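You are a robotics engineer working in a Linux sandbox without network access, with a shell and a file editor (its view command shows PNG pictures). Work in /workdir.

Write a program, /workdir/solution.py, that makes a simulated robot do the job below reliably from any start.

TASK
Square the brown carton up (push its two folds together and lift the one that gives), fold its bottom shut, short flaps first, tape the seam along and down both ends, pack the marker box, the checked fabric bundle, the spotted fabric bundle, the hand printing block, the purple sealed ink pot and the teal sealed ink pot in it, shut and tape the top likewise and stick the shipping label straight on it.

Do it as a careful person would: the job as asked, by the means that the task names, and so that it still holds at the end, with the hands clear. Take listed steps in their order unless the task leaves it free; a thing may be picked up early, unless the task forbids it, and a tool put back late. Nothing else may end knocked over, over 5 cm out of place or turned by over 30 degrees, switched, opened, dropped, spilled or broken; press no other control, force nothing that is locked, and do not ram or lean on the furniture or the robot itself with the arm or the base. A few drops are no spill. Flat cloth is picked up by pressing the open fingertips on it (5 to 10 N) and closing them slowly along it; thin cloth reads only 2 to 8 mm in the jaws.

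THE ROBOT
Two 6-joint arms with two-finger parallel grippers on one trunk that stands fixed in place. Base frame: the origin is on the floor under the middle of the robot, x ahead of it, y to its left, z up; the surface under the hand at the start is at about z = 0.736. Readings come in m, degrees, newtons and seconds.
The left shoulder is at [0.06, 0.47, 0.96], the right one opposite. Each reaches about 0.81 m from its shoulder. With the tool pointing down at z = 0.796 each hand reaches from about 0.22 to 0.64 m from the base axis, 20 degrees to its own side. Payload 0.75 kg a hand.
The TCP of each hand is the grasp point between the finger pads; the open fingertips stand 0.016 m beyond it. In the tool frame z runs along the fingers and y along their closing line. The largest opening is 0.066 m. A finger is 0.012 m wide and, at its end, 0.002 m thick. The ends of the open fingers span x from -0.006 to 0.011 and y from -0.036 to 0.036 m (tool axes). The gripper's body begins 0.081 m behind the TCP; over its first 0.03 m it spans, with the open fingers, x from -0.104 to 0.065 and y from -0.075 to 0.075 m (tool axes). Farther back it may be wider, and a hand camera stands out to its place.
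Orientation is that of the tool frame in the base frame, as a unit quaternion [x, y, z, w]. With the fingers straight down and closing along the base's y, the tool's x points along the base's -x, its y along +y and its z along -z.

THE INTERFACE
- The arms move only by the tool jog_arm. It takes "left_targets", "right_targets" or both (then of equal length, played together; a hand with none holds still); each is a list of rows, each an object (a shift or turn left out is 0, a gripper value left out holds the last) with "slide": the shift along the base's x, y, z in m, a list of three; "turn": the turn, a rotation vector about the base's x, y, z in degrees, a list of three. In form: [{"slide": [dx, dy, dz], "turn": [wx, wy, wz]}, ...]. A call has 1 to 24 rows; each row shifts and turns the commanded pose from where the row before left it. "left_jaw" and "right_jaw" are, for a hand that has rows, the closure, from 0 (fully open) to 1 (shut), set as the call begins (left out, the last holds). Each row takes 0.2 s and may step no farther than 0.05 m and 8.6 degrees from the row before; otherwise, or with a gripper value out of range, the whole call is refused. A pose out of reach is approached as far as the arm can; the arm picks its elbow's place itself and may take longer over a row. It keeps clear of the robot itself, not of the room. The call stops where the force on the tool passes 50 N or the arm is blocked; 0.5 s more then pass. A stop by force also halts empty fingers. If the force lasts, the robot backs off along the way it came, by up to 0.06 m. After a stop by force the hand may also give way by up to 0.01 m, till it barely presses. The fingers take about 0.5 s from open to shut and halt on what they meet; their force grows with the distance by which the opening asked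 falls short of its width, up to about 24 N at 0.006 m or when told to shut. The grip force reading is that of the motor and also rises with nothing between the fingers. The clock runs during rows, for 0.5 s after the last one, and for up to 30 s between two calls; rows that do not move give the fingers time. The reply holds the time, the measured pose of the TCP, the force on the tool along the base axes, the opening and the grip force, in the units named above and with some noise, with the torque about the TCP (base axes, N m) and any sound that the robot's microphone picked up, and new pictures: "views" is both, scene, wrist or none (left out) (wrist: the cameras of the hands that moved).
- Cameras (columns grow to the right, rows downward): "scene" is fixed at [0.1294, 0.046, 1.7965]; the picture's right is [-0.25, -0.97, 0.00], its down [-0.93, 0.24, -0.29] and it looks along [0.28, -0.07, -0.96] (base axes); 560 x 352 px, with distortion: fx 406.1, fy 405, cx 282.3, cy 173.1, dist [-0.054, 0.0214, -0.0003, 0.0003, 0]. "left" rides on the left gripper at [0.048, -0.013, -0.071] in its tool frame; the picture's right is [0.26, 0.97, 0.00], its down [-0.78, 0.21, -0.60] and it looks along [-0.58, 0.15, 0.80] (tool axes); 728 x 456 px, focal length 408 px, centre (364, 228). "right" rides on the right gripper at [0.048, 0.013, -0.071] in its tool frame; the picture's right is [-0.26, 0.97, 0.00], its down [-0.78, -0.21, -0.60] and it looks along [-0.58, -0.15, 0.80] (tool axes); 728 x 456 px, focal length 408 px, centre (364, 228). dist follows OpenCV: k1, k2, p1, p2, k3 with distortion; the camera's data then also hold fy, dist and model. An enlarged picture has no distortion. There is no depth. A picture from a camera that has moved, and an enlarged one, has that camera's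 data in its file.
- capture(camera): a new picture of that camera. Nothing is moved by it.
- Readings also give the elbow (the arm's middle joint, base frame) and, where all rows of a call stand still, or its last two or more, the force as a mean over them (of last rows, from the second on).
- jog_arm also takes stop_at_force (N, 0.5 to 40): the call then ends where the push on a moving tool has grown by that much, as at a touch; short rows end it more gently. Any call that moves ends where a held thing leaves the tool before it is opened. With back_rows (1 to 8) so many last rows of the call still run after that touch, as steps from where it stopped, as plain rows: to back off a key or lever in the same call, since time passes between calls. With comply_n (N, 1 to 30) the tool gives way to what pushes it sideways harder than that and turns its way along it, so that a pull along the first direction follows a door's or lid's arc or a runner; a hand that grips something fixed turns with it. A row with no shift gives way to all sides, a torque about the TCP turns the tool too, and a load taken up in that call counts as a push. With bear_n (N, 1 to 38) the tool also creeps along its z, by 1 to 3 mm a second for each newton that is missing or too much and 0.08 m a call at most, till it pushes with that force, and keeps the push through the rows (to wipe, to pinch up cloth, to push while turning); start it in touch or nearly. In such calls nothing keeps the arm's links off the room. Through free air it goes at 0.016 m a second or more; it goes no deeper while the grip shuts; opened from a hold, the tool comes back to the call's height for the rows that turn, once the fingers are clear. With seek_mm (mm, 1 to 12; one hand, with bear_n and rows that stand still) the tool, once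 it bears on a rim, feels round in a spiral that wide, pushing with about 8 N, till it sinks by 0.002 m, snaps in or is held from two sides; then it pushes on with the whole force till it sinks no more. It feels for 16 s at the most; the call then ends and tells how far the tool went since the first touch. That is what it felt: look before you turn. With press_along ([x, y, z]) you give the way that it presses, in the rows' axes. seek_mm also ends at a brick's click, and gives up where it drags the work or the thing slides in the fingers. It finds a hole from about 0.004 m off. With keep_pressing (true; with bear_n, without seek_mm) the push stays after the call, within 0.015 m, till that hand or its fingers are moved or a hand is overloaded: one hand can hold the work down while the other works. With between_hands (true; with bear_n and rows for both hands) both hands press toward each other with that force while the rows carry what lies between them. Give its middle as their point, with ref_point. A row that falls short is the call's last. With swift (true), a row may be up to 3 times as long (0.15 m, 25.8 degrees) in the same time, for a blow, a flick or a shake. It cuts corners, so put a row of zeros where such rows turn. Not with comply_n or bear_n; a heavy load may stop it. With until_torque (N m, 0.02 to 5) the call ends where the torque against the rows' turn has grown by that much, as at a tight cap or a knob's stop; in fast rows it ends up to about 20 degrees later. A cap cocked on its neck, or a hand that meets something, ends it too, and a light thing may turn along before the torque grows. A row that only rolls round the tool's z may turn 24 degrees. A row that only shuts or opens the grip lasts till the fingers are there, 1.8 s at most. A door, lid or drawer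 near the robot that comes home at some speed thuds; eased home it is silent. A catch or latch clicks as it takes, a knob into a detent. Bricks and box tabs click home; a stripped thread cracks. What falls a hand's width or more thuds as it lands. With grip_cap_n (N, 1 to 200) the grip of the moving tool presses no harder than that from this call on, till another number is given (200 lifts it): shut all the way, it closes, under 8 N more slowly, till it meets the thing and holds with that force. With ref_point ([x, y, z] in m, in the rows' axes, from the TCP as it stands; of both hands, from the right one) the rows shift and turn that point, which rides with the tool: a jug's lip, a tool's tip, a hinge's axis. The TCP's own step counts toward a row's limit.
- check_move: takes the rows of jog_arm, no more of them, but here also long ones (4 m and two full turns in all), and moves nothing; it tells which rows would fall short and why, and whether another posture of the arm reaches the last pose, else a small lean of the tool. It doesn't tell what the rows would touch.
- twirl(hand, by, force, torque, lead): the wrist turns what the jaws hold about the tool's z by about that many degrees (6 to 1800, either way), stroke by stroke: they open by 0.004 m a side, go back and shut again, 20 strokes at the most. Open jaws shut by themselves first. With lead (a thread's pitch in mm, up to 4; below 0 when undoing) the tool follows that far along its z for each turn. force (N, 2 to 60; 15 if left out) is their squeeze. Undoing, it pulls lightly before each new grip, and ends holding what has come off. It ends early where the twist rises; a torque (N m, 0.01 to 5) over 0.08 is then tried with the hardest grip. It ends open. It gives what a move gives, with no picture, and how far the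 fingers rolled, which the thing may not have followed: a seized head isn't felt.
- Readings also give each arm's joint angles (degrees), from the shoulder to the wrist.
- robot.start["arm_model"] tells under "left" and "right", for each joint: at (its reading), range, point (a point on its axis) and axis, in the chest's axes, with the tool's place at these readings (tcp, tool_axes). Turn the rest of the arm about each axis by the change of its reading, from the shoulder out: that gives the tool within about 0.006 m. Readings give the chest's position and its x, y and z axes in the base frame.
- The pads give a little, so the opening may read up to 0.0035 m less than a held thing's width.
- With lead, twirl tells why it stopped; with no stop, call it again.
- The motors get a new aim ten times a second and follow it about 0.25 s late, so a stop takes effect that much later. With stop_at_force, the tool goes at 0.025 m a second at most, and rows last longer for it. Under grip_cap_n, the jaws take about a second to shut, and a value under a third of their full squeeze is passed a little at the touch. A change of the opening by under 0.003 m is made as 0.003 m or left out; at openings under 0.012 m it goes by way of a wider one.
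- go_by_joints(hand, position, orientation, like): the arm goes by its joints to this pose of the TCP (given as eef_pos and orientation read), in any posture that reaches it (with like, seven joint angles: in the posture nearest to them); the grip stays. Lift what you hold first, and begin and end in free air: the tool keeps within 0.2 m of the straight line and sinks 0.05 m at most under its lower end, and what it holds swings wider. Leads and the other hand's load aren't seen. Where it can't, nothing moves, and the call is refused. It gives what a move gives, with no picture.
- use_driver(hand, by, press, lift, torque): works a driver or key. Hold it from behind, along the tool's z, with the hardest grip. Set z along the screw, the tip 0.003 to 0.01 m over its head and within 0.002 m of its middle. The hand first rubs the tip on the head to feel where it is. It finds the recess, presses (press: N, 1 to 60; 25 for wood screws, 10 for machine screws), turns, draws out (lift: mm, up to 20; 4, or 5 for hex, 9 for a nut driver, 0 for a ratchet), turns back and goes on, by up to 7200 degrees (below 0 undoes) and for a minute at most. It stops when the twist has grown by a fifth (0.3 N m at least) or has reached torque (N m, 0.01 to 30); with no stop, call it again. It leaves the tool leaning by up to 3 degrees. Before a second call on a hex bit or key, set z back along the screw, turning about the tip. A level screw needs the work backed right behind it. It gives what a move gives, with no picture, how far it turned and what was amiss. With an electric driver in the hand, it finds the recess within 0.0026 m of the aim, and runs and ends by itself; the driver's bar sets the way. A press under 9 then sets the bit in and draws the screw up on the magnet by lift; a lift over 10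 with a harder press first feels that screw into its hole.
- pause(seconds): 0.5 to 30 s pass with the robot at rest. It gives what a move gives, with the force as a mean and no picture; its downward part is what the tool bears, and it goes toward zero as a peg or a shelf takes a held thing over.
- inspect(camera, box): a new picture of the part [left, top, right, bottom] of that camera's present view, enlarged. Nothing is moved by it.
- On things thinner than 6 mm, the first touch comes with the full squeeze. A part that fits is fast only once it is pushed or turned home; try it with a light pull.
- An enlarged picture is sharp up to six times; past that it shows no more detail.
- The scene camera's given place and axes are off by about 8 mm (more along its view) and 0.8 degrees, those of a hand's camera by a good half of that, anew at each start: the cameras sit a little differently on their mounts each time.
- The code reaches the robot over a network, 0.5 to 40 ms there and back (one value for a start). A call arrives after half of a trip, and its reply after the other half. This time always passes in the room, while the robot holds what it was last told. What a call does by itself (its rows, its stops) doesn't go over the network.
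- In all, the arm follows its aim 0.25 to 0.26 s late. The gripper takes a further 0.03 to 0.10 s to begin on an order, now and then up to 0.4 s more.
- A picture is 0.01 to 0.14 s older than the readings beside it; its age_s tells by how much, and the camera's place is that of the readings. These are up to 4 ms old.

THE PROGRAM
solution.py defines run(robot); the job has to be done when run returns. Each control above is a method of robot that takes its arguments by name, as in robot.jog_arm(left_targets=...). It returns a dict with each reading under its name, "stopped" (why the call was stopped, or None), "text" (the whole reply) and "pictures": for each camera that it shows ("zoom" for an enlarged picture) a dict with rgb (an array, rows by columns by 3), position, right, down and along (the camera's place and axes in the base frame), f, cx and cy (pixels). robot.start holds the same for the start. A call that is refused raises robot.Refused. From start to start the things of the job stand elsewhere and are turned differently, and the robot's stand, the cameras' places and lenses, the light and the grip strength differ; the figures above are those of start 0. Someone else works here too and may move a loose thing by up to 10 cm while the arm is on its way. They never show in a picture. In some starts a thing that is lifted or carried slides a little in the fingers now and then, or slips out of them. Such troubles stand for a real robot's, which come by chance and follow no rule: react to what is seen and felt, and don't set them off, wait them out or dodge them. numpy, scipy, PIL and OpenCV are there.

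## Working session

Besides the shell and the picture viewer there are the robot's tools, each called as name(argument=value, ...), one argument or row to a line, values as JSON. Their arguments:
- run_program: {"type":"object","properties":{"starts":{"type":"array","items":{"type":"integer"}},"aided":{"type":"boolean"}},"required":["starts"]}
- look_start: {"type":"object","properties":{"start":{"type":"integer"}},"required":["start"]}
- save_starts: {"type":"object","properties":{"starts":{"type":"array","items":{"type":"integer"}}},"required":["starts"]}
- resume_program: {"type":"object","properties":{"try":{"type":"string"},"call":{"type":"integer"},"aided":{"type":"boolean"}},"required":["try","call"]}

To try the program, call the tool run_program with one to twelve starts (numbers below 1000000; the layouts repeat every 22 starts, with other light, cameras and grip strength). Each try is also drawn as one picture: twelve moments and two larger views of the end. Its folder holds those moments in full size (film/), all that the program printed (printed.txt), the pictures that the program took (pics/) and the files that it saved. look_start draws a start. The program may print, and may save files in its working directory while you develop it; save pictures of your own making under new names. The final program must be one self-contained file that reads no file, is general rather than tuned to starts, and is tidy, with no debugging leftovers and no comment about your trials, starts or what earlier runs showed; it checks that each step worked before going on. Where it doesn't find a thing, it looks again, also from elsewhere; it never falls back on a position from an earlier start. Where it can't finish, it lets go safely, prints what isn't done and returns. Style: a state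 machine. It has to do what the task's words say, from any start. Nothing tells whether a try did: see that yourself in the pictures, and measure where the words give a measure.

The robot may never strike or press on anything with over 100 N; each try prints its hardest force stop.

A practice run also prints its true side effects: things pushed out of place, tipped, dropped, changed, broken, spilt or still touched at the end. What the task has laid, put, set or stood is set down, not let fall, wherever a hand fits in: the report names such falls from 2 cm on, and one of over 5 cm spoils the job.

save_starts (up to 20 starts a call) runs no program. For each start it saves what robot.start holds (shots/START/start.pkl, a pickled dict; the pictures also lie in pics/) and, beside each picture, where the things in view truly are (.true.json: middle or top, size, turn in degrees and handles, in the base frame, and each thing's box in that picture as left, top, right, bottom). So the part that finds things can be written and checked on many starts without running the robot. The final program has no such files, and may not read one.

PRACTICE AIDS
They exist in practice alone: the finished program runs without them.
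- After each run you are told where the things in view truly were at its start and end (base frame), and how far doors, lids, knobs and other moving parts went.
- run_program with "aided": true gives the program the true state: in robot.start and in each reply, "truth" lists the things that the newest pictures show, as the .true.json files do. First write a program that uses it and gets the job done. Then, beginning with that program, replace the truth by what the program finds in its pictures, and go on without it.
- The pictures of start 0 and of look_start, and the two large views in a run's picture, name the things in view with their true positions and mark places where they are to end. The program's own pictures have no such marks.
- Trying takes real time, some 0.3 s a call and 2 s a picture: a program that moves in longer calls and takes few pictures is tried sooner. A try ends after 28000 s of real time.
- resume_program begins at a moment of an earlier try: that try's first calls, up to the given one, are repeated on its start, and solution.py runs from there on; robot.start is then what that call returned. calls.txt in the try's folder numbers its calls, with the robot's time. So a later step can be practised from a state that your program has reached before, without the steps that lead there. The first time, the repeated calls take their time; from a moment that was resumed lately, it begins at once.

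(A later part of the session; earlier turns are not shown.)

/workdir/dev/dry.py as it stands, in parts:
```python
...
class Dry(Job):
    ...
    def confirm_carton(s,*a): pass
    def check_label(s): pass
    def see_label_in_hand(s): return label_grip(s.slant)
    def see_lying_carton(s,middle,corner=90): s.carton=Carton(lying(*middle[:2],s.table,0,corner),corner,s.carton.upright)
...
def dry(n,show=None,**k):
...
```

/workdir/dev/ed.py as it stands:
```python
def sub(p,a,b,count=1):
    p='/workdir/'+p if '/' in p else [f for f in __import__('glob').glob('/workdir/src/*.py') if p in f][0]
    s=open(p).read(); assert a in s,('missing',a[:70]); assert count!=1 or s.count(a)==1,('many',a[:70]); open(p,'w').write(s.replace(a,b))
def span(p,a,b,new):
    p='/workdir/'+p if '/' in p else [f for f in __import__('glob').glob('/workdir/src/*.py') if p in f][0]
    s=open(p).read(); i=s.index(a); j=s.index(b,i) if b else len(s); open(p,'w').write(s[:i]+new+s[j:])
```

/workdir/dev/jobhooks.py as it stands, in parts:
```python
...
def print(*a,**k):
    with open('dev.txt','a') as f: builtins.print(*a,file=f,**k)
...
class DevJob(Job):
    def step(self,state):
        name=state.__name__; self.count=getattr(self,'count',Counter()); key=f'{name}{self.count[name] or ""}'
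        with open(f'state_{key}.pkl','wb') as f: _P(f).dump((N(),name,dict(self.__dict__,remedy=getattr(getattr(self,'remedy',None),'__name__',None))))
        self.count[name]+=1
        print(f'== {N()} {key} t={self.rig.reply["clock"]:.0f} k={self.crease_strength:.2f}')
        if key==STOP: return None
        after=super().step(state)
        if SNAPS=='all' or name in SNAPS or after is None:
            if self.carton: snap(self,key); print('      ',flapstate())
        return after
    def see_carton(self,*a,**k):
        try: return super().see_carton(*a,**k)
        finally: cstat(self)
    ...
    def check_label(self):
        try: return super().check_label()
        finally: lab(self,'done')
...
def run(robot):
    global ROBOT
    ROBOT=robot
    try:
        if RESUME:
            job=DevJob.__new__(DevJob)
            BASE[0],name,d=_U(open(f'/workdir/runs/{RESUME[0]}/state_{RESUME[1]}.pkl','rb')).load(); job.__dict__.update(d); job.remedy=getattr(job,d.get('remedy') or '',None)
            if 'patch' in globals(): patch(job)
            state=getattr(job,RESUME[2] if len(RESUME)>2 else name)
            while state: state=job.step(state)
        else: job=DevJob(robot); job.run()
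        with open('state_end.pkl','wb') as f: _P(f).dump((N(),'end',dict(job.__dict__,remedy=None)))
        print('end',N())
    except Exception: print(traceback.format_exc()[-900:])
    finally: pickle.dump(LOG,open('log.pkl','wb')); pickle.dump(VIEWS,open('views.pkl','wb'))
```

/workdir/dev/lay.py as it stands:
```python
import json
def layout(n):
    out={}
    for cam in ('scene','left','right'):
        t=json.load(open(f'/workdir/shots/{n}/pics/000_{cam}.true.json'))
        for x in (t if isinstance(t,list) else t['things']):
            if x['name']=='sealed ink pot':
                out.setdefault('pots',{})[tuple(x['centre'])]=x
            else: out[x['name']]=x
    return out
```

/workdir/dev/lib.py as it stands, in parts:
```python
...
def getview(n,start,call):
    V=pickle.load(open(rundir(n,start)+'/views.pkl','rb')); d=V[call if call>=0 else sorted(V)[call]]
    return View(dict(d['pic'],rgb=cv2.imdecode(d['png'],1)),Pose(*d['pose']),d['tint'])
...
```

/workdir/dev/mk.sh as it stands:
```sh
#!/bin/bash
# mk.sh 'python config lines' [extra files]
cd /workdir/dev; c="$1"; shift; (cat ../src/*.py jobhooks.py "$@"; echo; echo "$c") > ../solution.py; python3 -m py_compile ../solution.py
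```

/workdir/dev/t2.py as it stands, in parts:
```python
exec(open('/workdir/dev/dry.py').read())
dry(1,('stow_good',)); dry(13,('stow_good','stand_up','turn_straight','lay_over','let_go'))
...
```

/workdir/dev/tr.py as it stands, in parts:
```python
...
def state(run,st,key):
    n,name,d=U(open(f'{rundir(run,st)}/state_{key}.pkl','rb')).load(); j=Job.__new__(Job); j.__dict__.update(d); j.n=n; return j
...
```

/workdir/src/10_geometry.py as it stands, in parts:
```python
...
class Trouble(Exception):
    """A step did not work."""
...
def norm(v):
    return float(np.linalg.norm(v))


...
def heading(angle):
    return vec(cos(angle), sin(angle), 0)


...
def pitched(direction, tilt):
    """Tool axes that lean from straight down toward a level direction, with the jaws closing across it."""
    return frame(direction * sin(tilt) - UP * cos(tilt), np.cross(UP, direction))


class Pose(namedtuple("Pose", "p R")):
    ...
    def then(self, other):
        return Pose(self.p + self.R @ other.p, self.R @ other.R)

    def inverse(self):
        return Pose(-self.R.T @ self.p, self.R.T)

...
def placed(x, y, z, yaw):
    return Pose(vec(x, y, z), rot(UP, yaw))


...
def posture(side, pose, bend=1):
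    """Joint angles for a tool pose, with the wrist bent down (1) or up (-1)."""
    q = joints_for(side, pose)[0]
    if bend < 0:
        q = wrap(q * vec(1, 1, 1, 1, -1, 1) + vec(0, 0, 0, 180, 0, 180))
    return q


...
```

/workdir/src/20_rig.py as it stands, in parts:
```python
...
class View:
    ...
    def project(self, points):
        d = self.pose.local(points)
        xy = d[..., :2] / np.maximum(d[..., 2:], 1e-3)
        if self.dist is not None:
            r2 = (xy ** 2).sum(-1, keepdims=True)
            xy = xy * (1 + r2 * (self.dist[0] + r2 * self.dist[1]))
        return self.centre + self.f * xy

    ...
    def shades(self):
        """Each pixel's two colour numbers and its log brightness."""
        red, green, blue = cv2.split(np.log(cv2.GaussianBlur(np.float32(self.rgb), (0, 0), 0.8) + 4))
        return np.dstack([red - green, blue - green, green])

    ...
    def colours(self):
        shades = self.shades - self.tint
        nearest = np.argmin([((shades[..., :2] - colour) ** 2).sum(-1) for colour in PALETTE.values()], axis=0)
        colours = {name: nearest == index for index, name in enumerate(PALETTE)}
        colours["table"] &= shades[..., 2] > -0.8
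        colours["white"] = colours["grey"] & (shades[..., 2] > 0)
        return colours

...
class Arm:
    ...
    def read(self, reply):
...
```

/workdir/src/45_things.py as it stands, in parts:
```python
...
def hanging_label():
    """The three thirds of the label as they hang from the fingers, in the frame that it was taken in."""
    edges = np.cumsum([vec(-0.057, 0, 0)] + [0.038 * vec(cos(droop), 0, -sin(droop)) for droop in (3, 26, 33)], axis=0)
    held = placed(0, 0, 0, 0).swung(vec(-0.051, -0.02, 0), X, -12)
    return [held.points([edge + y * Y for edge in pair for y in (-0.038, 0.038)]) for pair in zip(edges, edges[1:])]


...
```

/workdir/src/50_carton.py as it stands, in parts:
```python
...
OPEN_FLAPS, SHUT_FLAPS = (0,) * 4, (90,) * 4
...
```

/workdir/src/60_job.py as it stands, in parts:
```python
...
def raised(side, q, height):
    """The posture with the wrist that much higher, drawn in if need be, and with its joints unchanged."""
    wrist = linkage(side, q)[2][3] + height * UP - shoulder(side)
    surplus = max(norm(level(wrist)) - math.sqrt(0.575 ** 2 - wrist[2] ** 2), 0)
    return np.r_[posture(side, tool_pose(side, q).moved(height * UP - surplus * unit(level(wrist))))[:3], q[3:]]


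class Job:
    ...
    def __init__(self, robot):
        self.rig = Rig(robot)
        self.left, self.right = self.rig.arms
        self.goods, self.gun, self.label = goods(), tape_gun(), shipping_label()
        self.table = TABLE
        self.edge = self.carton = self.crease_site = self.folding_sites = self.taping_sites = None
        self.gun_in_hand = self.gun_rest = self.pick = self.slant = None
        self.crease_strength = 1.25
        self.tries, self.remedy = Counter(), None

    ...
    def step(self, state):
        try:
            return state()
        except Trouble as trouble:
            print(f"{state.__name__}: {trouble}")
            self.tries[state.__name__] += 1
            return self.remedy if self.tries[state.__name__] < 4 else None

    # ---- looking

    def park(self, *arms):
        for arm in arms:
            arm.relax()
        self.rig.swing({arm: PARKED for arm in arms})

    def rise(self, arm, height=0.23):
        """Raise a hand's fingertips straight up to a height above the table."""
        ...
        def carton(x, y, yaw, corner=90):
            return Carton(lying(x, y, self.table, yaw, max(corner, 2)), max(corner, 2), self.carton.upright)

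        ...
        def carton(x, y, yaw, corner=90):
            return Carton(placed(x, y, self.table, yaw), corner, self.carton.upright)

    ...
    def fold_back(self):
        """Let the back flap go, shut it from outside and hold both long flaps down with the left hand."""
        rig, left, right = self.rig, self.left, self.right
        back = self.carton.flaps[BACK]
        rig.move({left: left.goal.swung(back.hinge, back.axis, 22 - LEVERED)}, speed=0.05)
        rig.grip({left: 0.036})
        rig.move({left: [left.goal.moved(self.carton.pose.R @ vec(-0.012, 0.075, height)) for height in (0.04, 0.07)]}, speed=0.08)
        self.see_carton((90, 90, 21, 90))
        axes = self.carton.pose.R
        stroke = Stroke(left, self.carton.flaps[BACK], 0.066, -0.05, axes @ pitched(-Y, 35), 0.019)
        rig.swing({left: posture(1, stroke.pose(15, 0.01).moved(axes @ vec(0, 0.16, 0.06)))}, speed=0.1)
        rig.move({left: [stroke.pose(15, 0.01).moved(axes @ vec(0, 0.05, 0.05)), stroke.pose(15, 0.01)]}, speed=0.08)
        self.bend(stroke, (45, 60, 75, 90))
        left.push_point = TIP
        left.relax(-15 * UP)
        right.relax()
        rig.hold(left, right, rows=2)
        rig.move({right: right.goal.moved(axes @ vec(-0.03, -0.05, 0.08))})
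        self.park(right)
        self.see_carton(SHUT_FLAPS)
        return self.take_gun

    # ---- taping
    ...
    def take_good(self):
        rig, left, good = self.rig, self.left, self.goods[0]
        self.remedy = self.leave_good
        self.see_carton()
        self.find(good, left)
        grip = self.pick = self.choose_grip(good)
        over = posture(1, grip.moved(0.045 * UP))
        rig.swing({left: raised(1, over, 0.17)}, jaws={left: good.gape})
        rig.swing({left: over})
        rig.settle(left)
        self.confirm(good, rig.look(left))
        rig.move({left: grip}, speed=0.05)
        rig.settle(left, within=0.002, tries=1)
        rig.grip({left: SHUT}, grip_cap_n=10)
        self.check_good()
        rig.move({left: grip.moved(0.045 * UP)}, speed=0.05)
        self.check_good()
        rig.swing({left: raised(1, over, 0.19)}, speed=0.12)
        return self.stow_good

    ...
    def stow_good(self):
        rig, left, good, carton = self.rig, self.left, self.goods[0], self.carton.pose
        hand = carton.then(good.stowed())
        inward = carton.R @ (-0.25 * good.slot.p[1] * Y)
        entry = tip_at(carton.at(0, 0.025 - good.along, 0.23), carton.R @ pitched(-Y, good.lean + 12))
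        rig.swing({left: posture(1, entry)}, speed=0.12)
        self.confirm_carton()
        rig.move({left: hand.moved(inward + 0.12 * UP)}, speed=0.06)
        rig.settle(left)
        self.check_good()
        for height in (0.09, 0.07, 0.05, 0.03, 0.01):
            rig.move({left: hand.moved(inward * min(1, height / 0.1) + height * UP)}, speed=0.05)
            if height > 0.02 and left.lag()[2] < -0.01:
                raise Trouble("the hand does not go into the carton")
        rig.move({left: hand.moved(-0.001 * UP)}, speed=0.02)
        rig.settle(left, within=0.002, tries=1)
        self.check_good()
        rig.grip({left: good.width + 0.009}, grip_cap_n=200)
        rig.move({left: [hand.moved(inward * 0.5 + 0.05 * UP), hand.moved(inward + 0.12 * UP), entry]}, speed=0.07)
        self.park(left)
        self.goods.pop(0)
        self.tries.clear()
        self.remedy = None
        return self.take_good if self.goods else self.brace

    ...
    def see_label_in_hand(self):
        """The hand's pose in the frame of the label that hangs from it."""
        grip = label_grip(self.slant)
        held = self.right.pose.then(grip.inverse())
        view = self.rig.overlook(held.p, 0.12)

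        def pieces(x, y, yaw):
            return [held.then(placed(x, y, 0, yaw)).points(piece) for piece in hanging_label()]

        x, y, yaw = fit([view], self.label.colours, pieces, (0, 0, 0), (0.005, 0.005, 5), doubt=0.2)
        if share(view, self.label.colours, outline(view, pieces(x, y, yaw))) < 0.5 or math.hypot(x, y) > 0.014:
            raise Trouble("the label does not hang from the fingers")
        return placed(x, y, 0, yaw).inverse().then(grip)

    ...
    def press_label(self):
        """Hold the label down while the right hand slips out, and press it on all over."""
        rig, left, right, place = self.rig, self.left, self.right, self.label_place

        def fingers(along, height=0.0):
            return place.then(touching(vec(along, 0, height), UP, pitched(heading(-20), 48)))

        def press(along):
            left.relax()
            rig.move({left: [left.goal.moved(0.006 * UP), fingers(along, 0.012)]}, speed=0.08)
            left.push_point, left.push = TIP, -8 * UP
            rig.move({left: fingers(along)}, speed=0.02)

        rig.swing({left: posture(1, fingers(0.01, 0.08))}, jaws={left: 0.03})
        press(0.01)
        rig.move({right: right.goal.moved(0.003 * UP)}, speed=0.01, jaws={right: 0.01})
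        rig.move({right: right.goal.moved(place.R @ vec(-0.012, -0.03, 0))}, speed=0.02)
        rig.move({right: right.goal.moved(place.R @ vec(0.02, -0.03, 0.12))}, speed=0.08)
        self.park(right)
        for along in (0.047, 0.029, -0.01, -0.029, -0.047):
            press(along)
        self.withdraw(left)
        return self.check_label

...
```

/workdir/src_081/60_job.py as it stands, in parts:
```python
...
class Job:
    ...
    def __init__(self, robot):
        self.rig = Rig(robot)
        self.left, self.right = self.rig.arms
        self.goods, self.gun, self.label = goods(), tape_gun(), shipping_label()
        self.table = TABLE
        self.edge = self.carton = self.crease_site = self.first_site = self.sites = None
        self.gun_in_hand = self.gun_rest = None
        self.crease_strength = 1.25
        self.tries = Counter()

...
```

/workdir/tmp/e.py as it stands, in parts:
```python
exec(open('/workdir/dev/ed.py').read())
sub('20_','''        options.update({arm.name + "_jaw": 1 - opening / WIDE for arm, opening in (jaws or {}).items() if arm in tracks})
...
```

View /workdir/tmp/m.png

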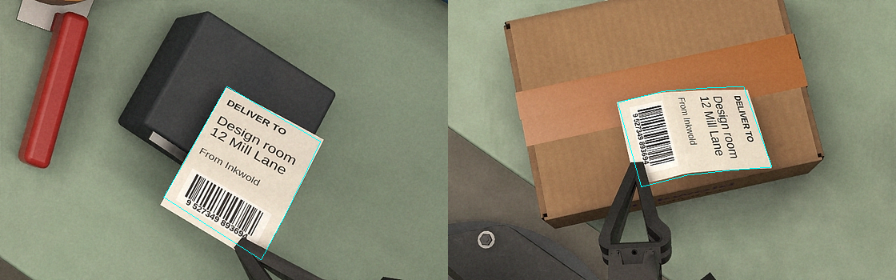

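```bash
cd /workdir; python - <<'E'
exec(open('dev/ed.py').read())
sub('45_','(3, 26, 33)','(4, 18, 24)'); sub('45_','X, -12)','X, -22)')
sub('20_','''        colours["white"] = colours["grey"] & (shades[..., 2] > 0)
''','''        paper = np.uint8(colours["grey"] & (shades[..., 2] > 0))
        colours["white"] = cv2.morphologyEx(paper, cv2.MORPH_CLOSE, np.ones((7, 7), np.uint8)) > 0
''')
sub('60_','(0.005, 0.005, 5), doubt=0.2)','(0.005, 0.005, 5), doubt=0.4)')
sub('60_','''        return placed(x, y, 0, yaw).inverse().then(grip)''','''        return grip if math.hypot(x, y) < 0.004 and abs(yaw) < 3 else placed(x, y, 0, yaw).inverse().then(grip)''')
sub('60_','pitched(heading(-20), 48)','pitched(heading(-20), 37)')
sub('60_','posture(1, fingers(0.01, 0.08))','raised(1, posture(1, fingers(0.01)), 0.08)')
sub('60_','''        self.see_carton(SHUT_FLAPS)
        return self.take_label if self.carton.upright else self.turn_straight
''','''        return self.check_tape

    def check_tape(self):
        """All along the seam, the lid has to look different from the bare card on either side."""
        view, lid = self.see_carton(SHUT_FLAPS), self.carton.lid

        def shade(y, low, high):
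            points = [(side * x, y + along, 0) for side in (1, -1) for x in np.linspace(low, high, 6) for along in (-0.003, 0, 0.003)]
            columns, rows = np.int32(view.project(lid.points(points))).T
            return np.median(view.shades[rows, columns], axis=0)

        contrast = [norm(shade(y, 0.004, 0.014) - shade(y, 0.045, 0.07)) for y in np.arange(-0.11, 0.111, 0.02)]
        print("   contrast", np.round(contrast, 2))
        if min(contrast) < 0.08:
            raise Trouble("the tape does not cover the seam")
        return self.take_label if self.carton.upright else self.turn_straight
''')
span('60_','            self.tries[state.__name__] += 1','    # ---- looking','''            self.tries[state.__name__] += 1
            return self.remedy(state) if self.tries[state.__name__] < 4 else None

    def remedy(self, state):
        if state in (self.take_good, self.stow_good):
            return self.leave_good

''')
sub('60_','self.tries, self.remedy = Counter(), None','self.tries = Counter()')
sub('60_','        self.remedy = self.leave_good\n','')
sub('60_','        self.remedy = None\n','')
sub('dev/jobhooks.py',"dict(self.__dict__,remedy=getattr(getattr(self,'remedy',None),'__name__',None))","self.__dict__")
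sub('dev/jobhooks.py',"job.__dict__.update(d); job.remedy=getattr(job,d.get('remedy') or '',None)","d.pop('remedy',0); job.__dict__.update(d)")
sub('dev/jobhooks.py',"dict(job.__dict__,remedy=None)","job.__dict__")
sub('dev/dry.py',"    def check_label(s): pass","    def check_label(s): pass\n    def check_tape(s): return s.take_label if s.carton.upright else s.turn_straight")
E
python - <<'E'
exec(open('/workdir/dev/dry.py').read())
for n in range(20): dry(n,('press_label',) if n in (1,4,13,17) else ())
exec(open('/workdir/dev/cv.py').read())
for run in (81,94,96):
    j=state(run,1,'end'); v=getview(run,1,-1); j.see_carton=lambda *a:v
    try: j.check_tape()
    except Trouble as e: print(e)
E
cp -r src src_097; dev/mk.sh "SNAPS=('square_up','fold_right','check_tape','lay_over')"
```

```text
1 press_label    t=817 | L q2 59 q4 20 rng 21 jump 5 | R q2 112 q4 -12 rng 26 jump 6 wrist [ 0.17 -0.19  0.9 ]
4 press_label    t=820 | L q2 46 q4 23 rng 14 jump 7 | R q2 112 q4 -12 rng 26 jump 6 wrist [ 0.16 -0.16  0.89]
13 press_label    t=821 | L q2 44 q4 24 rng 14 jump 6 | R q2 112 q4 -12 rng 26 jump 6 wrist [ 0.2  -0.18  0.91]
17 press_label    t=826 | L q2 51 q4 22 rng 17 jump 6 | R q2 112 q4 -12 rng 26 jump 6 wrist [ 0.16 -0.17  0.9 ]
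   contrast [0.37 0.33 0.31 0.28 0.25 0.21 0.17 0.14 0.12 0.1  0.11 0.13]
   contrast [0.32 0.29 0.25 0.02 0.19 0.16 0.14 0.11 0.1  0.12 0.13 0.15]
the tape does not cover the seam
   contrast [0.34 0.29 0.25 0.21 0.19 0.17 0.14 0.11 0.1  0.12 0.13 0.14]
```

run_program(
  starts=[0,3,4,6,11,13,17,18],
  aided=true,
)

```text
start 0: the program ran to its end; ended at 264 s after 190 calls; force stops 1, the hardest at 50 N; side effects: kit carton back bottom is still touched; kit carton front bottom is still touched; kit gun is still touched; picture: runs/098_start0/film.png
truly, at the start (base frame, m): brown carton middle [0.433, 0.046, 0.738], turned -90.0 degrees; marker box middle [0.609, 0.271, 0.746], turned -94.0 degrees; brown carton inside top [0.388, 0.047, 0.824], turned -90.0 degrees; checked fabric bundle middle [0.354, 0.337, 0.752], turned -85.0 degrees; spotted fabric bundle middle [0.499, 0.336, 0.752], turned -85.0 degrees; hand printing block middle [0.509, 0.236, 0.757], turned -82.0 degrees; sealed ink pot middle [0.329, 0.237, 0.756], turned -70.0 degrees; sealed ink pot middle [0.419, 0.237, 0.756], turned -70.0 degrees; shipping label middle [0.425, -0.494, 0.811], turned -90.0 degrees; brown carton back bottom flap middle [0.338, -0.123, 0.747], turned to 0.0 degrees (shut 90.0, open 0.0); brown carton front bottom flap middle [0.339, 0.047, 0.738], turned to 0.0 degrees (shut 90.0, open 0.0); brown carton left bottom flap middle [0.343, 0.082, 0.744], turned to 0.0 degrees (shut 90.0, open 0.0); brown carton back wall middle [0.432, -0.123, 0.747], turned to 178.0 degrees (shut 90.0, open 0.0); tissue paper pack middle [0.555, 0.531, 0.751], turned -88.0 degrees; brown carton left wall middle [0.433, 0.082, 0.744], turned to 2.0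 degrees (shut 90.0, open 0.0); brown carton back top flap middle [0.526, -0.124, 0.747], turned to 0.0 degrees (shut 90.0, open 0.0)
truly, at the end (base frame, m): brown carton middle [0.364, -0.123, 0.872], turned -38.0 degrees; marker box middle [0.609, 0.271, 0.746], turned -94.0 degrees; checked fabric bundle middle [0.354, 0.337, 0.752], turned -85.0 degrees; spotted fabric bundle middle [0.499, 0.336, 0.752], turned -85.0 degrees; hand printing block middle [0.509, 0.236, 0.757], turned -82.0 degrees; sealed ink pot middle [0.329, 0.237, 0.756], turned -70.0 degrees; sealed ink pot middle [0.419, 0.237, 0.756], turned -70.0 degrees; shipping label middle [0.425, -0.494, 0.811], turned -90.0 degrees; brown carton left bottom flap middle [0.355, -0.007, 0.919], turned to 89.7 degrees (shut 90.0, open 0.0); red tape gun middle [0.461, -0.341, 0.769], turned 4.0 degrees; brown carton back bottom flap middle [0.446, -0.021, 0.923], turned to 89.8 degrees (shut 90.0, open 0.0); brown carton front bottom flap middle [0.39, -0.089, 0.922], turned to 90.0 degrees (shut 90.0, open 0.0); brown carton left wall middle [0.322, 0.02, 0.872], turned to 89.1 degrees (shut 90.0, open 0.0); brown carton back wall middle [0.472, 0.013, 0.872], turned to 90.9 degrees (shut 90.0, open 0.0); label feeder middle [0.451, -0.494, 0.773], turned -90.0 degrees; brown carton right bottom flap middle [0.481, -0.103, 0.919], turned to 89.7 degrees (shut 90.0, open 0.0)
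truly, parts that move: brown carton back bottom flap turns from 90 (shut) to 0 (open) degrees: 0 at the start, -11.9 to 90.3 on the way, 89.8 at the end; brown carton front bottom flap turns from 90 (shut) to 0 (open) degrees: 0 at the start, -0.5 to 90.3 on the way, 90 at the end; brown carton left bottom flap turns from 90 (shut) to 0 (open) degrees: 0 at the start, 0 to 92.1 on the way, 89.7 at the end; brown carton back wall turns from 90 (shut) to 0 (open) degrees: 178 at the start, 56.4 to 178 on the way, 90.9 at the end; brown carton left wall turns from 90 (shut) to 0 (open) degrees: 2 at the start, 2 to 123.6 on the way, 89.1 at the end; brown carton back top flap turns from 90 (shut) to 0 (open) degrees: 0 at the start, -0.2 to 1.1 on the way, 0.2 at the end; brown carton front top flap turns from 90 (shut) to 0 (open) degrees: 0 at the start, 0 to 5.7 on the way, 5.7 at the end; brown carton right wall turns from 90 (shut) to 0 (open) degrees: 2 at the start, 2 to 123.6 on the way, 89.1 at the end

start 3: the program ran to its end; ended at 174 s after 133 calls; force stops 0; side effects: kit carton back bottom is still touched; picture: runs/098_start3/film.png
truly, at the start (base frame, m): brown carton middle [0.456, 0.062, 0.742], turned -102.0 degrees; marker box middle [0.657, 0.293, 0.751], turned -104.0 degrees; brown carton inside top [0.412, 0.071, 0.829], turned -102.0 degrees; checked fabric bundle middle [0.325, 0.412, 0.757], turned -70.0 degrees; spotted fabric bundle middle [0.51, 0.44, 0.757], turned -100.0 degrees; hand printing block middle [0.497, 0.31, 0.762], turned -96.0 degrees; sealed ink pot middle [0.335, 0.31, 0.761], turned -51.0 degrees; sealed ink pot middle [0.427, 0.311, 0.761], turned -79.0 degrees; shipping label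 middle [0.462, -0.485, 0.816], turned -81.0 degrees; brown carton back bottom flap middle [0.33, -0.085, 0.752], turned to 0.0 degrees (shut 90.0, open 0.0); brown carton back wall middle [0.421, -0.104, 0.752], turned to 178.0 degrees (shut 90.0, open 0.0); brown carton front bottom flap middle [0.364, 0.081, 0.742], turned to 0.0 degrees (shut 90.0, open 0.0); brown carton left bottom flap middle [0.375, 0.115, 0.749], turned to 0.0 degrees (shut 90.0, open 0.0); brown carton left wall middle [0.463, 0.097, 0.749], turned to 2.0 degrees (shut 90.0, open 0.0); brown carton back top flap middle [0.513, -0.123, 0.752], turned to 0.0 degrees (shut 90.0, open 0.0); brown carton front top flap middle [0.548, 0.043, 0.742], turned to 0.0 degrees (shut 90.0, open 0.0)
truly, at the end (base frame, m): brown carton middle [0.298, -0.078, 0.877], turned -93.0 degrees; marker box middle [0.657, 0.293, 0.751], turned -104.0 degrees; brown carton inside top [0.385, -0.082, 0.922], turned -93.0 degrees; checked fabric bundle middle [0.325, 0.412, 0.757], turned -70.0 degrees; spotted fabric bundle middle [0.51, 0.44, 0.757], turned -100.0 degrees; hand printing block middle [0.497, 0.31, 0.762], turned -96.0 degrees; sealed ink pot middle [0.335, 0.31, 0.761], turned -51.0 degrees; sealed ink pot middle [0.427, 0.311, 0.761], turned -79.0 degrees; shipping label middle [0.462, -0.485, 0.816], turned -81.0 degrees; brown carton back bottom flap middle [0.468, -0.052, 0.971], turned to 1.8 degrees (shut 90.0, open 0.0); brown carton left bottom flap middle [0.389, 0.055, 0.967], turned to 1.8 degrees (shut 90.0, open 0.0); brown carton left wall middle [0.389, 0.057, 0.877], turned to 101.2 degrees (shut 90.0, open 0.0); brown carton back wall middle [0.47, -0.052, 0.877], turned to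 78.8 degrees (shut 90.0, open 0.0); brown carton right bottom flap middle [0.379, -0.187, 0.967], turned to 0.1 degrees (shut 90.0, open 0.0); brown carton right wall middle [0.379, -0.187, 0.877], turned to 101.2 degrees (shut 90.0, open 0.0); brown carton front bottom flap middle [0.298, -0.078, 0.971], turned to 0.0 degrees (shut 90.0, open 0.0)
truly, parts that move: brown carton back bottom flap turns from 90 (shut) to 0 (open) degrees: 0 at the start, -11.8 to 3.6 on the way, 1.8 at the end; brown carton back wall turns from 90 (shut) to 0 (open) degrees: 178 at the start, 57 to 178 on the way, 78.8 at the end; brown carton front bottom flap turns from 90 (shut) to 0 (open) degrees: 0 at the start, 0 to 0 on the way, 0 at the end; brown carton left bottom flap turns from 90 (shut) to 0 (open) degrees: 0 at the start, 0 to 1.9 on the way, 1.8 at the end; brown carton left wall turns from 90 (shut) to 0 (open) degrees: 2 at the start, 2 to 123 on the way, 101.2 at the end; brown carton back top flap turns from 90 (shut) to 0 (open) degrees: 0 at the start, 0 to 0.8 on the way, 0.8 at the end; brown carton front top flap turns from 90 (shut) to 0 (open) degrees: 0 at the start, 0 to 0 on the way, 0 at the end; brown carton right top flap turns from 90 (shut) to 0 (open) degrees: -0 at the start, -0 to 1.2 on the way, 1.2 at the end

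start 4: the program ran to its end; ended at 175 s after 132 calls; force stops 0; side effects: kit carton back bottom is still touched; picture: runs/098_start4/film.png
truly, at the start (base frame, m): brown carton middle [0.362, 0.085, 0.733], turned -79.0 degrees; marker box middle [0.574, 0.275, 0.741], turned -74.0 degrees; brown carton inside top [0.318, 0.076, 0.82], turned -79.0 degrees; checked fabric bundle middle [0.327, 0.349, 0.747], turned -76.0 degrees; spotted fabric bundle middle [0.5, 0.399, 0.747], turned -63.0 degrees; hand printing block middle [0.457, 0.276, 0.753], turned -64.0 degrees; sealed ink pot middle [0.289, 0.257, 0.752], turned -59.0 degrees; sealed ink pot middle [0.383, 0.287, 0.752], turned -81.0 degrees; shipping label middle [0.523, -0.508, 0.807], turned -67.0 degrees; brown carton back wall middle [0.396, -0.082, 0.743], turned to 178.0 degrees (shut 90.0, open 0.0); brown carton back bottom flap middle [0.304, -0.1, 0.743], turned to 0.0 degrees (shut 90.0, open 0.0); brown carton back top flap middle [0.488, -0.063, 0.743], turned to 0.0 degrees (shut 90.0, open 0.0); brown carton front bottom flap middle [0.27, 0.066, 0.733], turned to 0.0 degrees (shut 90.0, open 0.0); brown carton left wall middle [0.355, 0.119, 0.74], turned to 2.0 degrees (shut 90.0, open 0.0); brown carton left bottom flap middle [0.267, 0.101, 0.74], turned to 0.0 degrees (shut 90.0, open 0.0); brown carton front top flap middle [0.454, 0.103, 0.733], turned to 0.0 degrees (shut 90.0, open 0.0)
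truly, at the end (base frame, m): brown carton middle [0.305, -0.026, 0.868], turned -94.0 degrees; marker box middle [0.575, 0.285, 0.741], turned -74.0 degrees; brown carton inside top [0.391, -0.032, 0.913], turned -94.0 degrees; checked fabric bundle middle [0.327, 0.349, 0.747], turned -76.0 degrees; spotted fabric bundle middle [0.5, 0.399, 0.747], turned -63.0 degrees; hand printing block middle [0.457, 0.276, 0.753], turned -64.0 degrees; sealed ink pot middle [0.289, 0.257, 0.752], turned -59.0 degrees; sealed ink pot middle [0.383, 0.287, 0.752], turned -81.0 degrees; shipping label middle [0.523, -0.508, 0.807], turned -67.0 degrees; brown carton left bottom flap middle [0.399, 0.081, 0.958], turned to 1.5 degrees (shut 90.0, open 0.0); brown carton back bottom flap middle [0.473, -0.052, 0.962], turned to 4.2 degrees (shut 90.0, open 0.0); brown carton left wall middle [0.4, 0.082, 0.868], turned to 84.9 degrees (shut 90.0, open 0.0); brown carton right bottom flap middle [0.382, -0.161, 0.958], turned to 0.0 degrees (shut 90.0, open 0.0); brown carton back wall middle [0.476, -0.053, 0.868], turned to 95.1 degrees (shut 90.0, open 0.0); brown carton right wall middle [0.382, -0.161, 0.868], turned to 84.9 degrees (shut 90.0, open 0.0); brown carton front bottom flap middle [0.305, -0.026, 0.962], turned to 0.0 degrees (shut 90.0, open 0.0)
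truly, parts that move: brown carton back wall turns from 90 (shut) to 0 (open) degrees: 178 at the start, 57.7 to 178 on the way, 95.1 at the end; brown carton back bottom flap turns from 90 (shut) to 0 (open) degrees: 0 at the start, -12.5 to 4.2 on the way, 4.2 at the end; brown carton back top flap turns from 90 (shut) to 0 (open) degrees: 0 at the start, -0.3 to 0.4 on the way, 0.4 at the end; brown carton front bottom flap turns from 90 (shut) to 0 (open) degrees: 0 at the start, 0 to 0 on the way, 0 at the end; brown carton left wall turns from 90 (shut) to 0 (open) degrees: 2 at the start, 2 to 122.3 on the way, 84.9 at the end; brown carton left bottom flap turns from 90 (shut) to 0 (open) degrees: 0 at the start, 0 to 2 on the way, 1.5 at the end; brown carton front top flap turns from 90 (shut) to 0 (open) degrees: 0 at the start, 0 to 0 on the way, 0 at the end; brown carton left top flap turns from 90 (shut) to 0 (open) degrees: 0 at the start, 0 to 0.3 on the way, 0.3 at the end

start 6: the program ran to its end; ended at 180 s after 135 calls; force stops 0; side effects: kit carton back bottom is still touched; picture: runs/098_start6/film.png
truly, at the start (base frame, m): brown carton middle [0.458, 0.027, 0.739], turned -95.0 degrees; marker box middle [0.652, 0.235, 0.747], turned -99.0 degrees; brown carton inside top [0.413, 0.031, 0.825], turned -95.0 degrees; checked fabric bundle middle [0.404, 0.323, 0.753], turned -90.0 degrees; spotted fabric bundle middle [0.549, 0.31, 0.753], turned -90.0 degrees; hand printing block middle [0.55, 0.209, 0.758], turned -87.0 degrees; sealed ink pot middle [0.37, 0.226, 0.757], turned -75.0 degrees; sealed ink pot middle [0.46, 0.218, 0.757], turned -75.0 degrees; shipping label middle [0.404, -0.51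, 0.812], turned -95.0 degrees; brown carton back bottom flap middle [0.349, -0.134, 0.748], turned to 0.0 degrees (shut 90.0, open 0.0); brown carton front bottom flap middle [0.364, 0.035, 0.739], turned to 0.0 degrees (shut 90.0, open 0.0); brown carton back wall middle [0.443, -0.142, 0.748], turned to 178.0 degrees (shut 90.0, open 0.0); brown carton left bottom flap middle [0.371, 0.07, 0.745], turned to 0.0 degrees (shut 90.0, open 0.0); brown carton left wall middle [0.461, 0.062, 0.745], turned to 2.0 degrees (shut 90.0, open 0.0); brown carton back top flap middle [0.536, -0.151, 0.748], turned to 0.0 degrees (shut 90.0, open 0.0); brown carton front top flap middle [0.551, 0.019, 0.739], turned to 0.0 degrees (shut 90.0, open 0.0)
truly, at the end (base frame, m): brown carton middle [0.303, -0.071, 0.873], turned -94.0 degrees; marker box middle [0.652, 0.235, 0.747], turned -99.0 degrees; brown carton inside top [0.39, -0.077, 0.918], turned -94.0 degrees; checked fabric bundle middle [0.404, 0.323, 0.753], turned -90.0 degrees; spotted fabric bundle middle [0.549, 0.31, 0.753], turned -90.0 degrees; hand printing block middle [0.549, 0.216, 0.758], turned -91.0 degrees; sealed ink pot middle [0.37, 0.226, 0.757], turned -75.0 degrees; sealed ink pot middle [0.46, 0.218, 0.757], turned -75.0 degrees; shipping label middle [0.404, -0.51, 0.812], turned -95.0 degrees; brown carton left bottom flap middle [0.398, 0.039, 0.963], turned to 1.1 degrees (shut 90.0, open 0.0); brown carton back bottom flap middle [0.472, -0.092, 0.967], turned to 4.1 degrees (shut 90.0, open 0.0); brown carton left wall middle [0.398, 0.04, 0.873], turned to 86.9 degrees (shut 90.0, open 0.0); brown carton right bottom flap middle [0.381, -0.203, 0.964], turned to 0.0 degrees (shut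 90.0, open 0.0); brown carton back wall middle [0.475, -0.092, 0.873], turned to 93.1 degrees (shut 90.0, open 0.0); brown carton right wall middle [0.381, -0.203, 0.874], turned to 86.9 degrees (shut 90.0, open 0.0); brown carton front bottom flap middle [0.303, -0.071, 0.967], turned to 0.0 degrees (shut 90.0, open 0.0)
truly, parts that move: brown carton back bottom flap turns from 90 (shut) to 0 (open) degrees: 0 at the start, -12 to 4.1 on the way, 4.1 at the end; brown carton front bottom flap turns from 90 (shut) to 0 (open) degrees: 0 at the start, 0 to 0 on the way, 0 at the end; brown carton back wall turns from 90 (shut) to 0 (open) degrees: 178 at the start, 57 to 178 on the way, 93.1 at the end; brown carton left bottom flap turns from 90 (shut) to 0 (open) degrees: 0 at the start, 0 to 1.5 on the way, 1.1 at the end; brown carton left wall turns from 90 (shut) to 0 (open) degrees: 2 at the start, 2 to 122.9 on the way, 86.9 at the end; brown carton back top flap turns from 90 (shut) to 0 (open) degrees: 0 at the start, -0.4 to 0 on the way, -0.4 at the end; brown carton front top flap turns from 90 (shut) to 0 (open) degrees: 0 at the start, 0 to 0 on the way, 0 at the end; brown carton right top flap turns from 90 (shut) to 0 (open) degrees: -0 at the start, -0 to 1.5 on the way, 1.3 at the end

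start 11: the program ran to its end; ended at 127 s after 100 calls; force stops 1, the hardest at 51 N; side effects: none; picture: runs/098_start11/film.png
truly, at the start (base frame, m): brown carton middle [0.414, 0.019, 0.733], turned -104.0 degrees; marker box middle [0.624, 0.175, 0.742], turned -88.0 degrees; brown carton inside top [0.371, 0.029, 0.82], turned -104.0 degrees; checked fabric bundle middle [0.386, 0.355, 0.748], turned -107.0 degrees; spotted fabric bundle middle [0.548, 0.316, 0.748], turned -99.0 degrees; hand printing block middle [0.506, 0.201, 0.753], turned -91.0 degrees; sealed ink pot middle [0.353, 0.21, 0.752], turned -74.0 degrees; sealed ink pot middle [0.435, 0.206, 0.752], turned -84.0 degrees; shipping label middle [0.339, -0.547, 0.807], turned -104.0 degrees; brown carton back bottom flap middle [0.282, -0.123, 0.743], turned to 0.0 degrees (shut 90.0, open 0.0); brown carton back wall middle [0.373, -0.146, 0.743], turned to 178.0 degrees (shut 90.0, open 0.0); brown carton front bottom flap middle [0.323, 0.041, 0.733], turned to 0.0 degrees (shut 90.0, open 0.0); brown carton back top flap middle [0.464, -0.169, 0.743], turned to 0.0 degrees (shut 90.0, open 0.0); brown carton left bottom flap middle [0.336, 0.075, 0.74], turned to 0.0 degrees (shut 90.0, open 0.0); brown carton left wall middle [0.423, 0.053, 0.74], turned to 2.0 degrees (shut 90.0, open 0.0); brown carton front top flap middle [0.505, -0.004, 0.733], turned to 0.0 degrees (shut 90.0, open 0.0)
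truly, at the end (base frame, m): brown carton middle [0.431, 0.162, 0.776], turned -62.0 degrees; marker box middle [0.624, 0.176, 0.742], turned -87.0 degrees; brown carton inside top [0.406, 0.114, 0.857], turned -62.0 degrees; checked fabric bundle middle [0.386, 0.355, 0.748], turned -107.0 degrees; spotted fabric bundle middle [0.548, 0.316, 0.748], turned -99.0 degrees; hand printing block middle [0.505, 0.21, 0.753], turned -89.0 degrees; sealed ink pot middle [0.352, 0.211, 0.752], turned -74.0 degrees; sealed ink pot middle [0.435, 0.206, 0.752], turned -84.0 degrees; shipping label middle [0.339, -0.547, 0.807], turned -104.0 degrees; brown carton right bottom flap middle [0.445, -0.055, 0.736], turned to 0.2 degrees (shut 90.0, open 0.0); brown carton back bottom flap middle [0.429, -0.033, 0.784], turned to 0.9 degrees (shut 90.0, open 0.0); brown carton back wall middle [0.512, 0.011, 0.784], turned to 157.8 degrees (shut 90.0, open 0.0); brown carton back top flap middle [0.594, 0.056, 0.784], turned to -0.1 degrees (shut 90.0, open 0.0); brown carton front bottom flap middle [0.348, 0.118, 0.776], turned to 0.8 degrees (shut 90.0, open 0.0); brown carton left bottom flap middle [0.339, 0.143, 0.824], turned to 0.1 degrees (shut 90.0, open 0.0); red tape gun middle [0.517, -0.37, 0.761], turned -15.0 degrees
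truly, parts that move: brown carton back bottom flap turns from 90 (shut) to 0 (open) degrees: 0 at the start, -0.7 to 0.9 on the way, 0.9 at the end; brown carton back wall turns from 90 (shut) to 0 (open) degrees: 178 at the start, 50.7 to 178 on the way, 157.8 at the end; brown carton front bottom flap turns from 90 (shut) to 0 (open) degrees: 0 at the start, 0 to 0.9 on the way, 0.8 at the end; brown carton back top flap turns from 90 (shut) to 0 (open) degrees: 0 at the start, -0.1 to 0 on the way, -0.1 at the end; brown carton left bottom flap turns from 90 (shut) to 0 (open) degrees: 0 at the start, 0 to 0.1 on the way, 0.1 at the end; brown carton left wall turns from 90 (shut) to 0 (open) degrees: 2 at the start, 2 to 129.3 on the way, 39.5 at the end; brown carton front top flap turns from 90 (shut) to 0 (open) degrees: 0 at the start, 0 to 0 on the way, 0 at the end; brown carton right top flap turns from 90 (shut) to 0 (open) degrees: -0 at the start, -0 to 0.6 on the way, 0.6 at the end

start 13: the program ran to its end; ended at 260 s after 189 calls; force stops 0; side effects: kit carton back bottom is still touched; kit carton front bottom is still touched; kit carton right is still touched; picture: runs/098_start13/film.png
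truly, at the start (base frame, m): brown carton middle [0.461, 0.088, 0.744], turned -82.0 degrees; marker box middle [0.685, 0.385, 0.752], turned -125.0 degrees; brown carton inside top [0.417, 0.082, 0.831], turned -82.0 degrees; checked fabric bundle middle [0.4, 0.452, 0.758], turned -44.0 degrees; spotted fabric bundle middle [0.533, 0.433, 0.758], turned -87.0 degrees; hand printing block middle [0.588, 0.298, 0.764], turned -86.0 degrees; sealed ink pot middle [0.398, 0.33, 0.763], turned -79.0 degrees; sealed ink pot middle [0.473, 0.328, 0.763], turned -64.0 degrees; shipping label middle [0.616, -0.44, 0.817], turned -111.0 degrees; brown carton back bottom flap middle [0.393, -0.094, 0.754], turned to 0.0 degrees (shut 90.0, open 0.0); brown carton front bottom flap middle [0.369, 0.074, 0.744], turned to 0.0 degrees (shut 90.0, open 0.0); brown carton left bottom flap middle [0.367, 0.11, 0.751], turned to 0.0 degrees (shut 90.0, open 0.0); brown carton left wall middle [0.456, 0.123, 0.751], turned to 2.0 degrees (shut 90.0, open 0.0); brown carton back wall middle [0.486, -0.08, 0.754], turned to 178.0 degrees (shut 90.0, open 0.0); brown carton left top flap middle [0.545, 0.136, 0.751], turned to 0.0 degrees (shut 90.0, open 0.0); brown carton front top flap middle [0.554, 0.102, 0.744], turned to 0.0 degrees (shut 90.0, open 0.0)
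truly, at the end (base frame, m): brown carton middle [0.395, -0.162, 0.878], turned -40.0 degrees; marker box middle [0.685, 0.385, 0.752], turned -125.0 degrees; brown carton inside top [0.45, -0.096, 0.923], turned -40.0 degrees; checked fabric bundle middle [0.4, 0.452, 0.758], turned -44.0 degrees; spotted fabric bundle middle [0.533, 0.433, 0.758], turned -87.0 degrees; hand printing block middle [0.588, 0.298, 0.764], turned -86.0 degrees; sealed ink pot middle [0.398, 0.33, 0.763], turned -79.0 degrees; sealed ink pot middle [0.473, 0.328, 0.763], turned -64.0 degrees; shipping label middle [0.616, -0.44, 0.817], turned -111.0 degrees; brown carton left bottom flap middle [0.391, -0.047, 0.925], turned to 90.0 degrees (shut 90.0, open 0.0); brown carton back bottom flap middle [0.481, -0.064, 0.929], turned to 90.3 degrees (shut 90.0, open 0.0); red tape gun middle [0.636, -0.242, 0.771], turned 16.0 degrees; brown carton front bottom flap middle [0.422, -0.13, 0.928], turned to 90.3 degrees (shut 90.0, open 0.0); brown carton left wall middle [0.358, -0.018, 0.878], turned to 89.1 degrees (shut 90.0, open 0.0); brown carton back wall middle [0.509, -0.031, 0.879], turned to 90.9 degrees (shut 90.0, open 0.0); brown carton right wall middle [0.545, -0.175, 0.878], turned to 89.1 degrees (shut 90.0, open 0.0)
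truly, parts that move: brown carton back bottom flap turns from 90 (shut) to 0 (open) degrees: 0 at the start, -12.8 to 90.3 on the way, 90.3 at the end; brown carton front bottom flap turns from 90 (shut) to 0 (open) degrees: 0 at the start, -1.7 to 90.3 on the way, 90.3 at the end; brown carton left bottom flap turns from 90 (shut) to 0 (open) degrees: 0 at the start, 0 to 90 on the way, 90 at the end; brown carton left wall turns from 90 (shut) to 0 (open) degrees: 2 at the start, 2 to 127.2 on the way, 89.1 at the end; brown carton back wall turns from 90 (shut) to 0 (open) degrees: 178 at the start, 52.8 to 178 on the way, 90.9 at the end; brown carton left top flap turns from 90 (shut) to 0 (open) degrees: 0 at the start, -1.2 to 0.2 on the way, -1.2 at the end; brown carton front top flap turns from 90 (shut) to 0 (open) degrees: 0 at the start, 0 to 0.5 on the way, 0.5 at the end; brown carton back top flap turns from 90 (shut) to 0 (open) degrees: 0 at the start, 0 to 0.5 on the way, 0.4 at the end

start 17: the program ran to its end; ended at 180 s after 136 calls; force stops 0; side effects: kit carton back bottom is still touched; picture: runs/098_start17/film.png
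truly, at the start (base frame, m): brown carton middle [0.421, -0.04, 0.736], turned -84.0 degrees; marker box middle [0.666, 0.229, 0.744], turned -85.0 degrees; brown carton inside top [0.377, -0.045, 0.823], turned -84.0 degrees; checked fabric bundle middle [0.398, 0.3, 0.75], turned -62.0 degrees; spotted fabric bundle middle [0.549, 0.275, 0.75], turned -67.0 degrees; hand printing block middle [0.58, 0.154, 0.756], turned -113.0 degrees; sealed ink pot middle [0.391, 0.181, 0.755], turned -66.0 degrees; sealed ink pot middle [0.472, 0.196, 0.755], turned -102.0 degrees; shipping label middle [0.41, -0.586, 0.809], turned -67.0 degrees; brown carton front bottom flap middle [0.328, -0.051, 0.736], turned to 0.0 degrees (shut 90.0, open 0.0); brown carton left bottom flap middle [0.328, -0.015, 0.743], turned to 0.0 degrees (shut 90.0, open 0.0); brown carton back bottom flap middle [0.347, -0.22, 0.746], turned to 0.0 degrees (shut 90.0, open 0.0); brown carton left wall middle [0.418, -0.005, 0.743], turned to 2.0 degrees (shut 90.0, open 0.0); brown carton back wall middle [0.44, -0.209, 0.746], turned to 178.0 degrees (shut 90.0, open 0.0); brown carton left top flap middle [0.507, 0.004, 0.743], turned to 0.0 degrees (shut 90.0, open 0.0); brown carton front top flap middle [0.515, -0.03, 0.736], turned to 0.0 degrees (shut 90.0, open 0.0)
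truly, at the end (base frame, m): brown carton middle [0.303, -0.117, 0.874], turned -93.0 degrees; marker box middle [0.666, 0.229, 0.744], turned -85.0 degrees; brown carton inside top [0.39, -0.121, 0.918], turned -93.0 degrees; checked fabric bundle middle [0.398, 0.3, 0.75], turned -62.0 degrees; spotted fabric bundle middle [0.549, 0.275, 0.75], turned -67.0 degrees; hand printing block middle [0.58, 0.154, 0.756], turned -113.0 degrees; sealed ink pot middle [0.391, 0.181, 0.755], turned -66.0 degrees; sealed ink pot middle [0.472, 0.196, 0.755], turned -102.0 degrees; shipping label middle [0.41, -0.586, 0.809], turned -67.0 degrees; brown carton left bottom flap middle [0.396, -0.009, 0.96], turned to 1.4 degrees (shut 90.0, open 0.0); brown carton back bottom flap middle [0.472, -0.143, 0.967], turned to 3.9 degrees (shut 90.0, open 0.0); brown carton left wall middle [0.396, -0.01, 0.87], turned to 83.5 degrees (shut 90.0, open 0.0); brown carton right bottom flap middle [0.383, -0.251, 0.967], turned to 0.1 degrees (shut 90.0, open 0.0); brown carton back wall middle [0.475, -0.146, 0.873], turned to 96.5 degrees (shut 90.0, open 0.0); brown carton right wall middle [0.382, -0.253, 0.877], turned to 83.5 degrees (shut 90.0, open 0.0); brown carton front bottom flap middle [0.304, -0.115, 0.967], turned to -0.0 degrees (shut 90.0, open 0.0)
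truly, parts that move: brown carton front bottom flap turns from 90 (shut) to 0 (open) degrees: 0 at the start, 0 to 0 on the way, -0 at the end; brown carton left bottom flap turns from 90 (shut) to 0 (open) degrees: 0 at the start, 0 to 1.6 on the way, 1.4 at the end; brown carton back bottom flap turns from 90 (shut) to 0 (open) degrees: 0 at the start, -14.4 to 3.9 on the way, 3.9 at the end; brown carton left wall turns from 90 (shut) to 0 (open) degrees: 2 at the start, 2 to 123 on the way, 83.5 at the end; brown carton back wall turns from 90 (shut) to 0 (open) degrees: 178 at the start, 57 to 178 on the way, 96.5 at the end; brown carton left top flap turns from 90 (shut) to 0 (open) degrees: 0 at the start, 0 to 0.1 on the way, 0.1 at the end; brown carton front top flap turns from 90 (shut) to 0 (open) degrees: 0 at the start, 0 to 0.2 on the way, 0.2 at the end; brown carton back top flap turns from 90 (shut) to 0 (open) degrees: 0 at the start, 0 to 3.1 on the way, 3.1 at the end

start 18: the program ran to its end; ended at 179 s after 133 calls; force stops 0; side effects: kit carton back bottom is still touched; picture: runs/098_start18/film.png
truly, at the start (base frame, m): brown carton middle [0.445, 0.008, 0.736], turned -95.0 degrees; marker box middle [0.64, 0.216, 0.744], turned -99.0 degrees; brown carton inside top [0.401, 0.012, 0.822], turned -95.0 degrees; checked fabric bundle middle [0.392, 0.304, 0.75], turned -90.0 degrees; spotted fabric bundle middle [0.536, 0.291, 0.75], turned -90.0 degrees; hand printing block middle [0.537, 0.191, 0.755], turned -87.0 degrees; sealed ink pot middle [0.358, 0.207, 0.754], turned -75.0 degrees; sealed ink pot middle [0.448, 0.199, 0.754], turned -75.0 degrees; shipping label middle [0.39, -0.529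, 0.809], turned -95.0 degrees; brown carton back bottom flap middle [0.336, -0.152, 0.745], turned to 0.0 degrees (shut 90.0, open 0.0); brown carton front bottom flap middle [0.352, 0.017, 0.736], turned to 0.0 degrees (shut 90.0, open 0.0); brown carton left bottom flap middle [0.359, 0.052, 0.742], turned to 0.0 degrees (shut 90.0, open 0.0); brown carton back wall middle [0.429, -0.161, 0.745], turned to 178.0 degrees (shut 90.0, open 0.0); brown carton left wall middle [0.448, 0.043, 0.742], turned to 2.0 degrees (shut 90.0, open 0.0); brown carton back top flap middle [0.523, -0.169, 0.745], turned to 0.0 degrees (shut 90.0, open 0.0); brown carton front top flap middle [0.539, 0.0, 0.736], turned to 0.0 degrees (shut 90.0, open 0.0)
truly, at the end (base frame, m): brown carton middle [0.306, -0.063, 0.87], turned -94.0 degrees; marker box middle [0.64, 0.216, 0.744], turned -99.0 degrees; brown carton inside top [0.392, -0.069, 0.915], turned -94.0 degrees; checked fabric bundle middle [0.392, 0.304, 0.75], turned -90.0 degrees; spotted fabric bundle middle [0.536, 0.291, 0.75], turned -90.0 degrees; hand printing block middle [0.537, 0.199, 0.755], turned -91.0 degrees; sealed ink pot middle [0.358, 0.207, 0.754], turned -75.0 degrees; sealed ink pot middle [0.448, 0.201, 0.754], turned -76.0 degrees; shipping label middle [0.39, -0.529, 0.809], turned -95.0 degrees; brown carton left bottom flap middle [0.399, 0.035, 0.96], turned to 1.0 degrees (shut 90.0, open 0.0); brown carton back bottom flap middle [0.47, -0.109, 0.964], turned to 4.5 degrees (shut 90.0, open 0.0); brown carton left wall middle [0.399, 0.036, 0.87], turned to 78.4 degrees (shut 90.0, open 0.0); brown carton right bottom flap middle [0.38, -0.207, 0.96], turned to -0.1 degrees (shut 90.0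, open 0.0); brown carton back wall middle [0.473, -0.109, 0.87], turned to 101.6 degrees (shut 90.0, open 0.0); brown carton right wall middle [0.38, -0.207, 0.87], turned to 78.4 degrees (shut 90.0, open 0.0); brown carton front bottom flap middle [0.306, -0.063, 0.964], turned to -0.0 degrees (shut 90.0, open 0.0)
truly, parts that move: brown carton back bottom flap turns from 90 (shut) to 0 (open) degrees: 0 at the start, -10.1 to 4.5 on the way, 4.5 at the end; brown carton front bottom flap turns from 90 (shut) to 0 (open) degrees: 0 at the start, 0 to 0 on the way, -0 at the end; brown carton left bottom flap turns from 90 (shut) to 0 (open) degrees: 0 at the start, 0 to 1.4 on the way, 1 at the end; brown carton back wall turns from 90 (shut) to 0 (open) degrees: 178 at the start, 57.6 to 178 on the way, 101.6 at the end; brown carton left wall turns from 90 (shut) to 0 (open) degrees: 2 at the start, 2 to 122.4 on the way, 78.4 at the end; brown carton back top flap turns from 90 (shut) to 0 (open) degrees: 0 at the start, -0.1 to 0 on the way, -0.1 at the end; brown carton front top flap turns from 90 (shut) to 0 (open) degrees: 0 at the start, 0 to 0 on the way, 0 at the end; brown carton right wall turns from 90 (shut) to 0 (open) degrees: 2 at the start, 2 to 122.4 on the way, 78.4 at the end
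```

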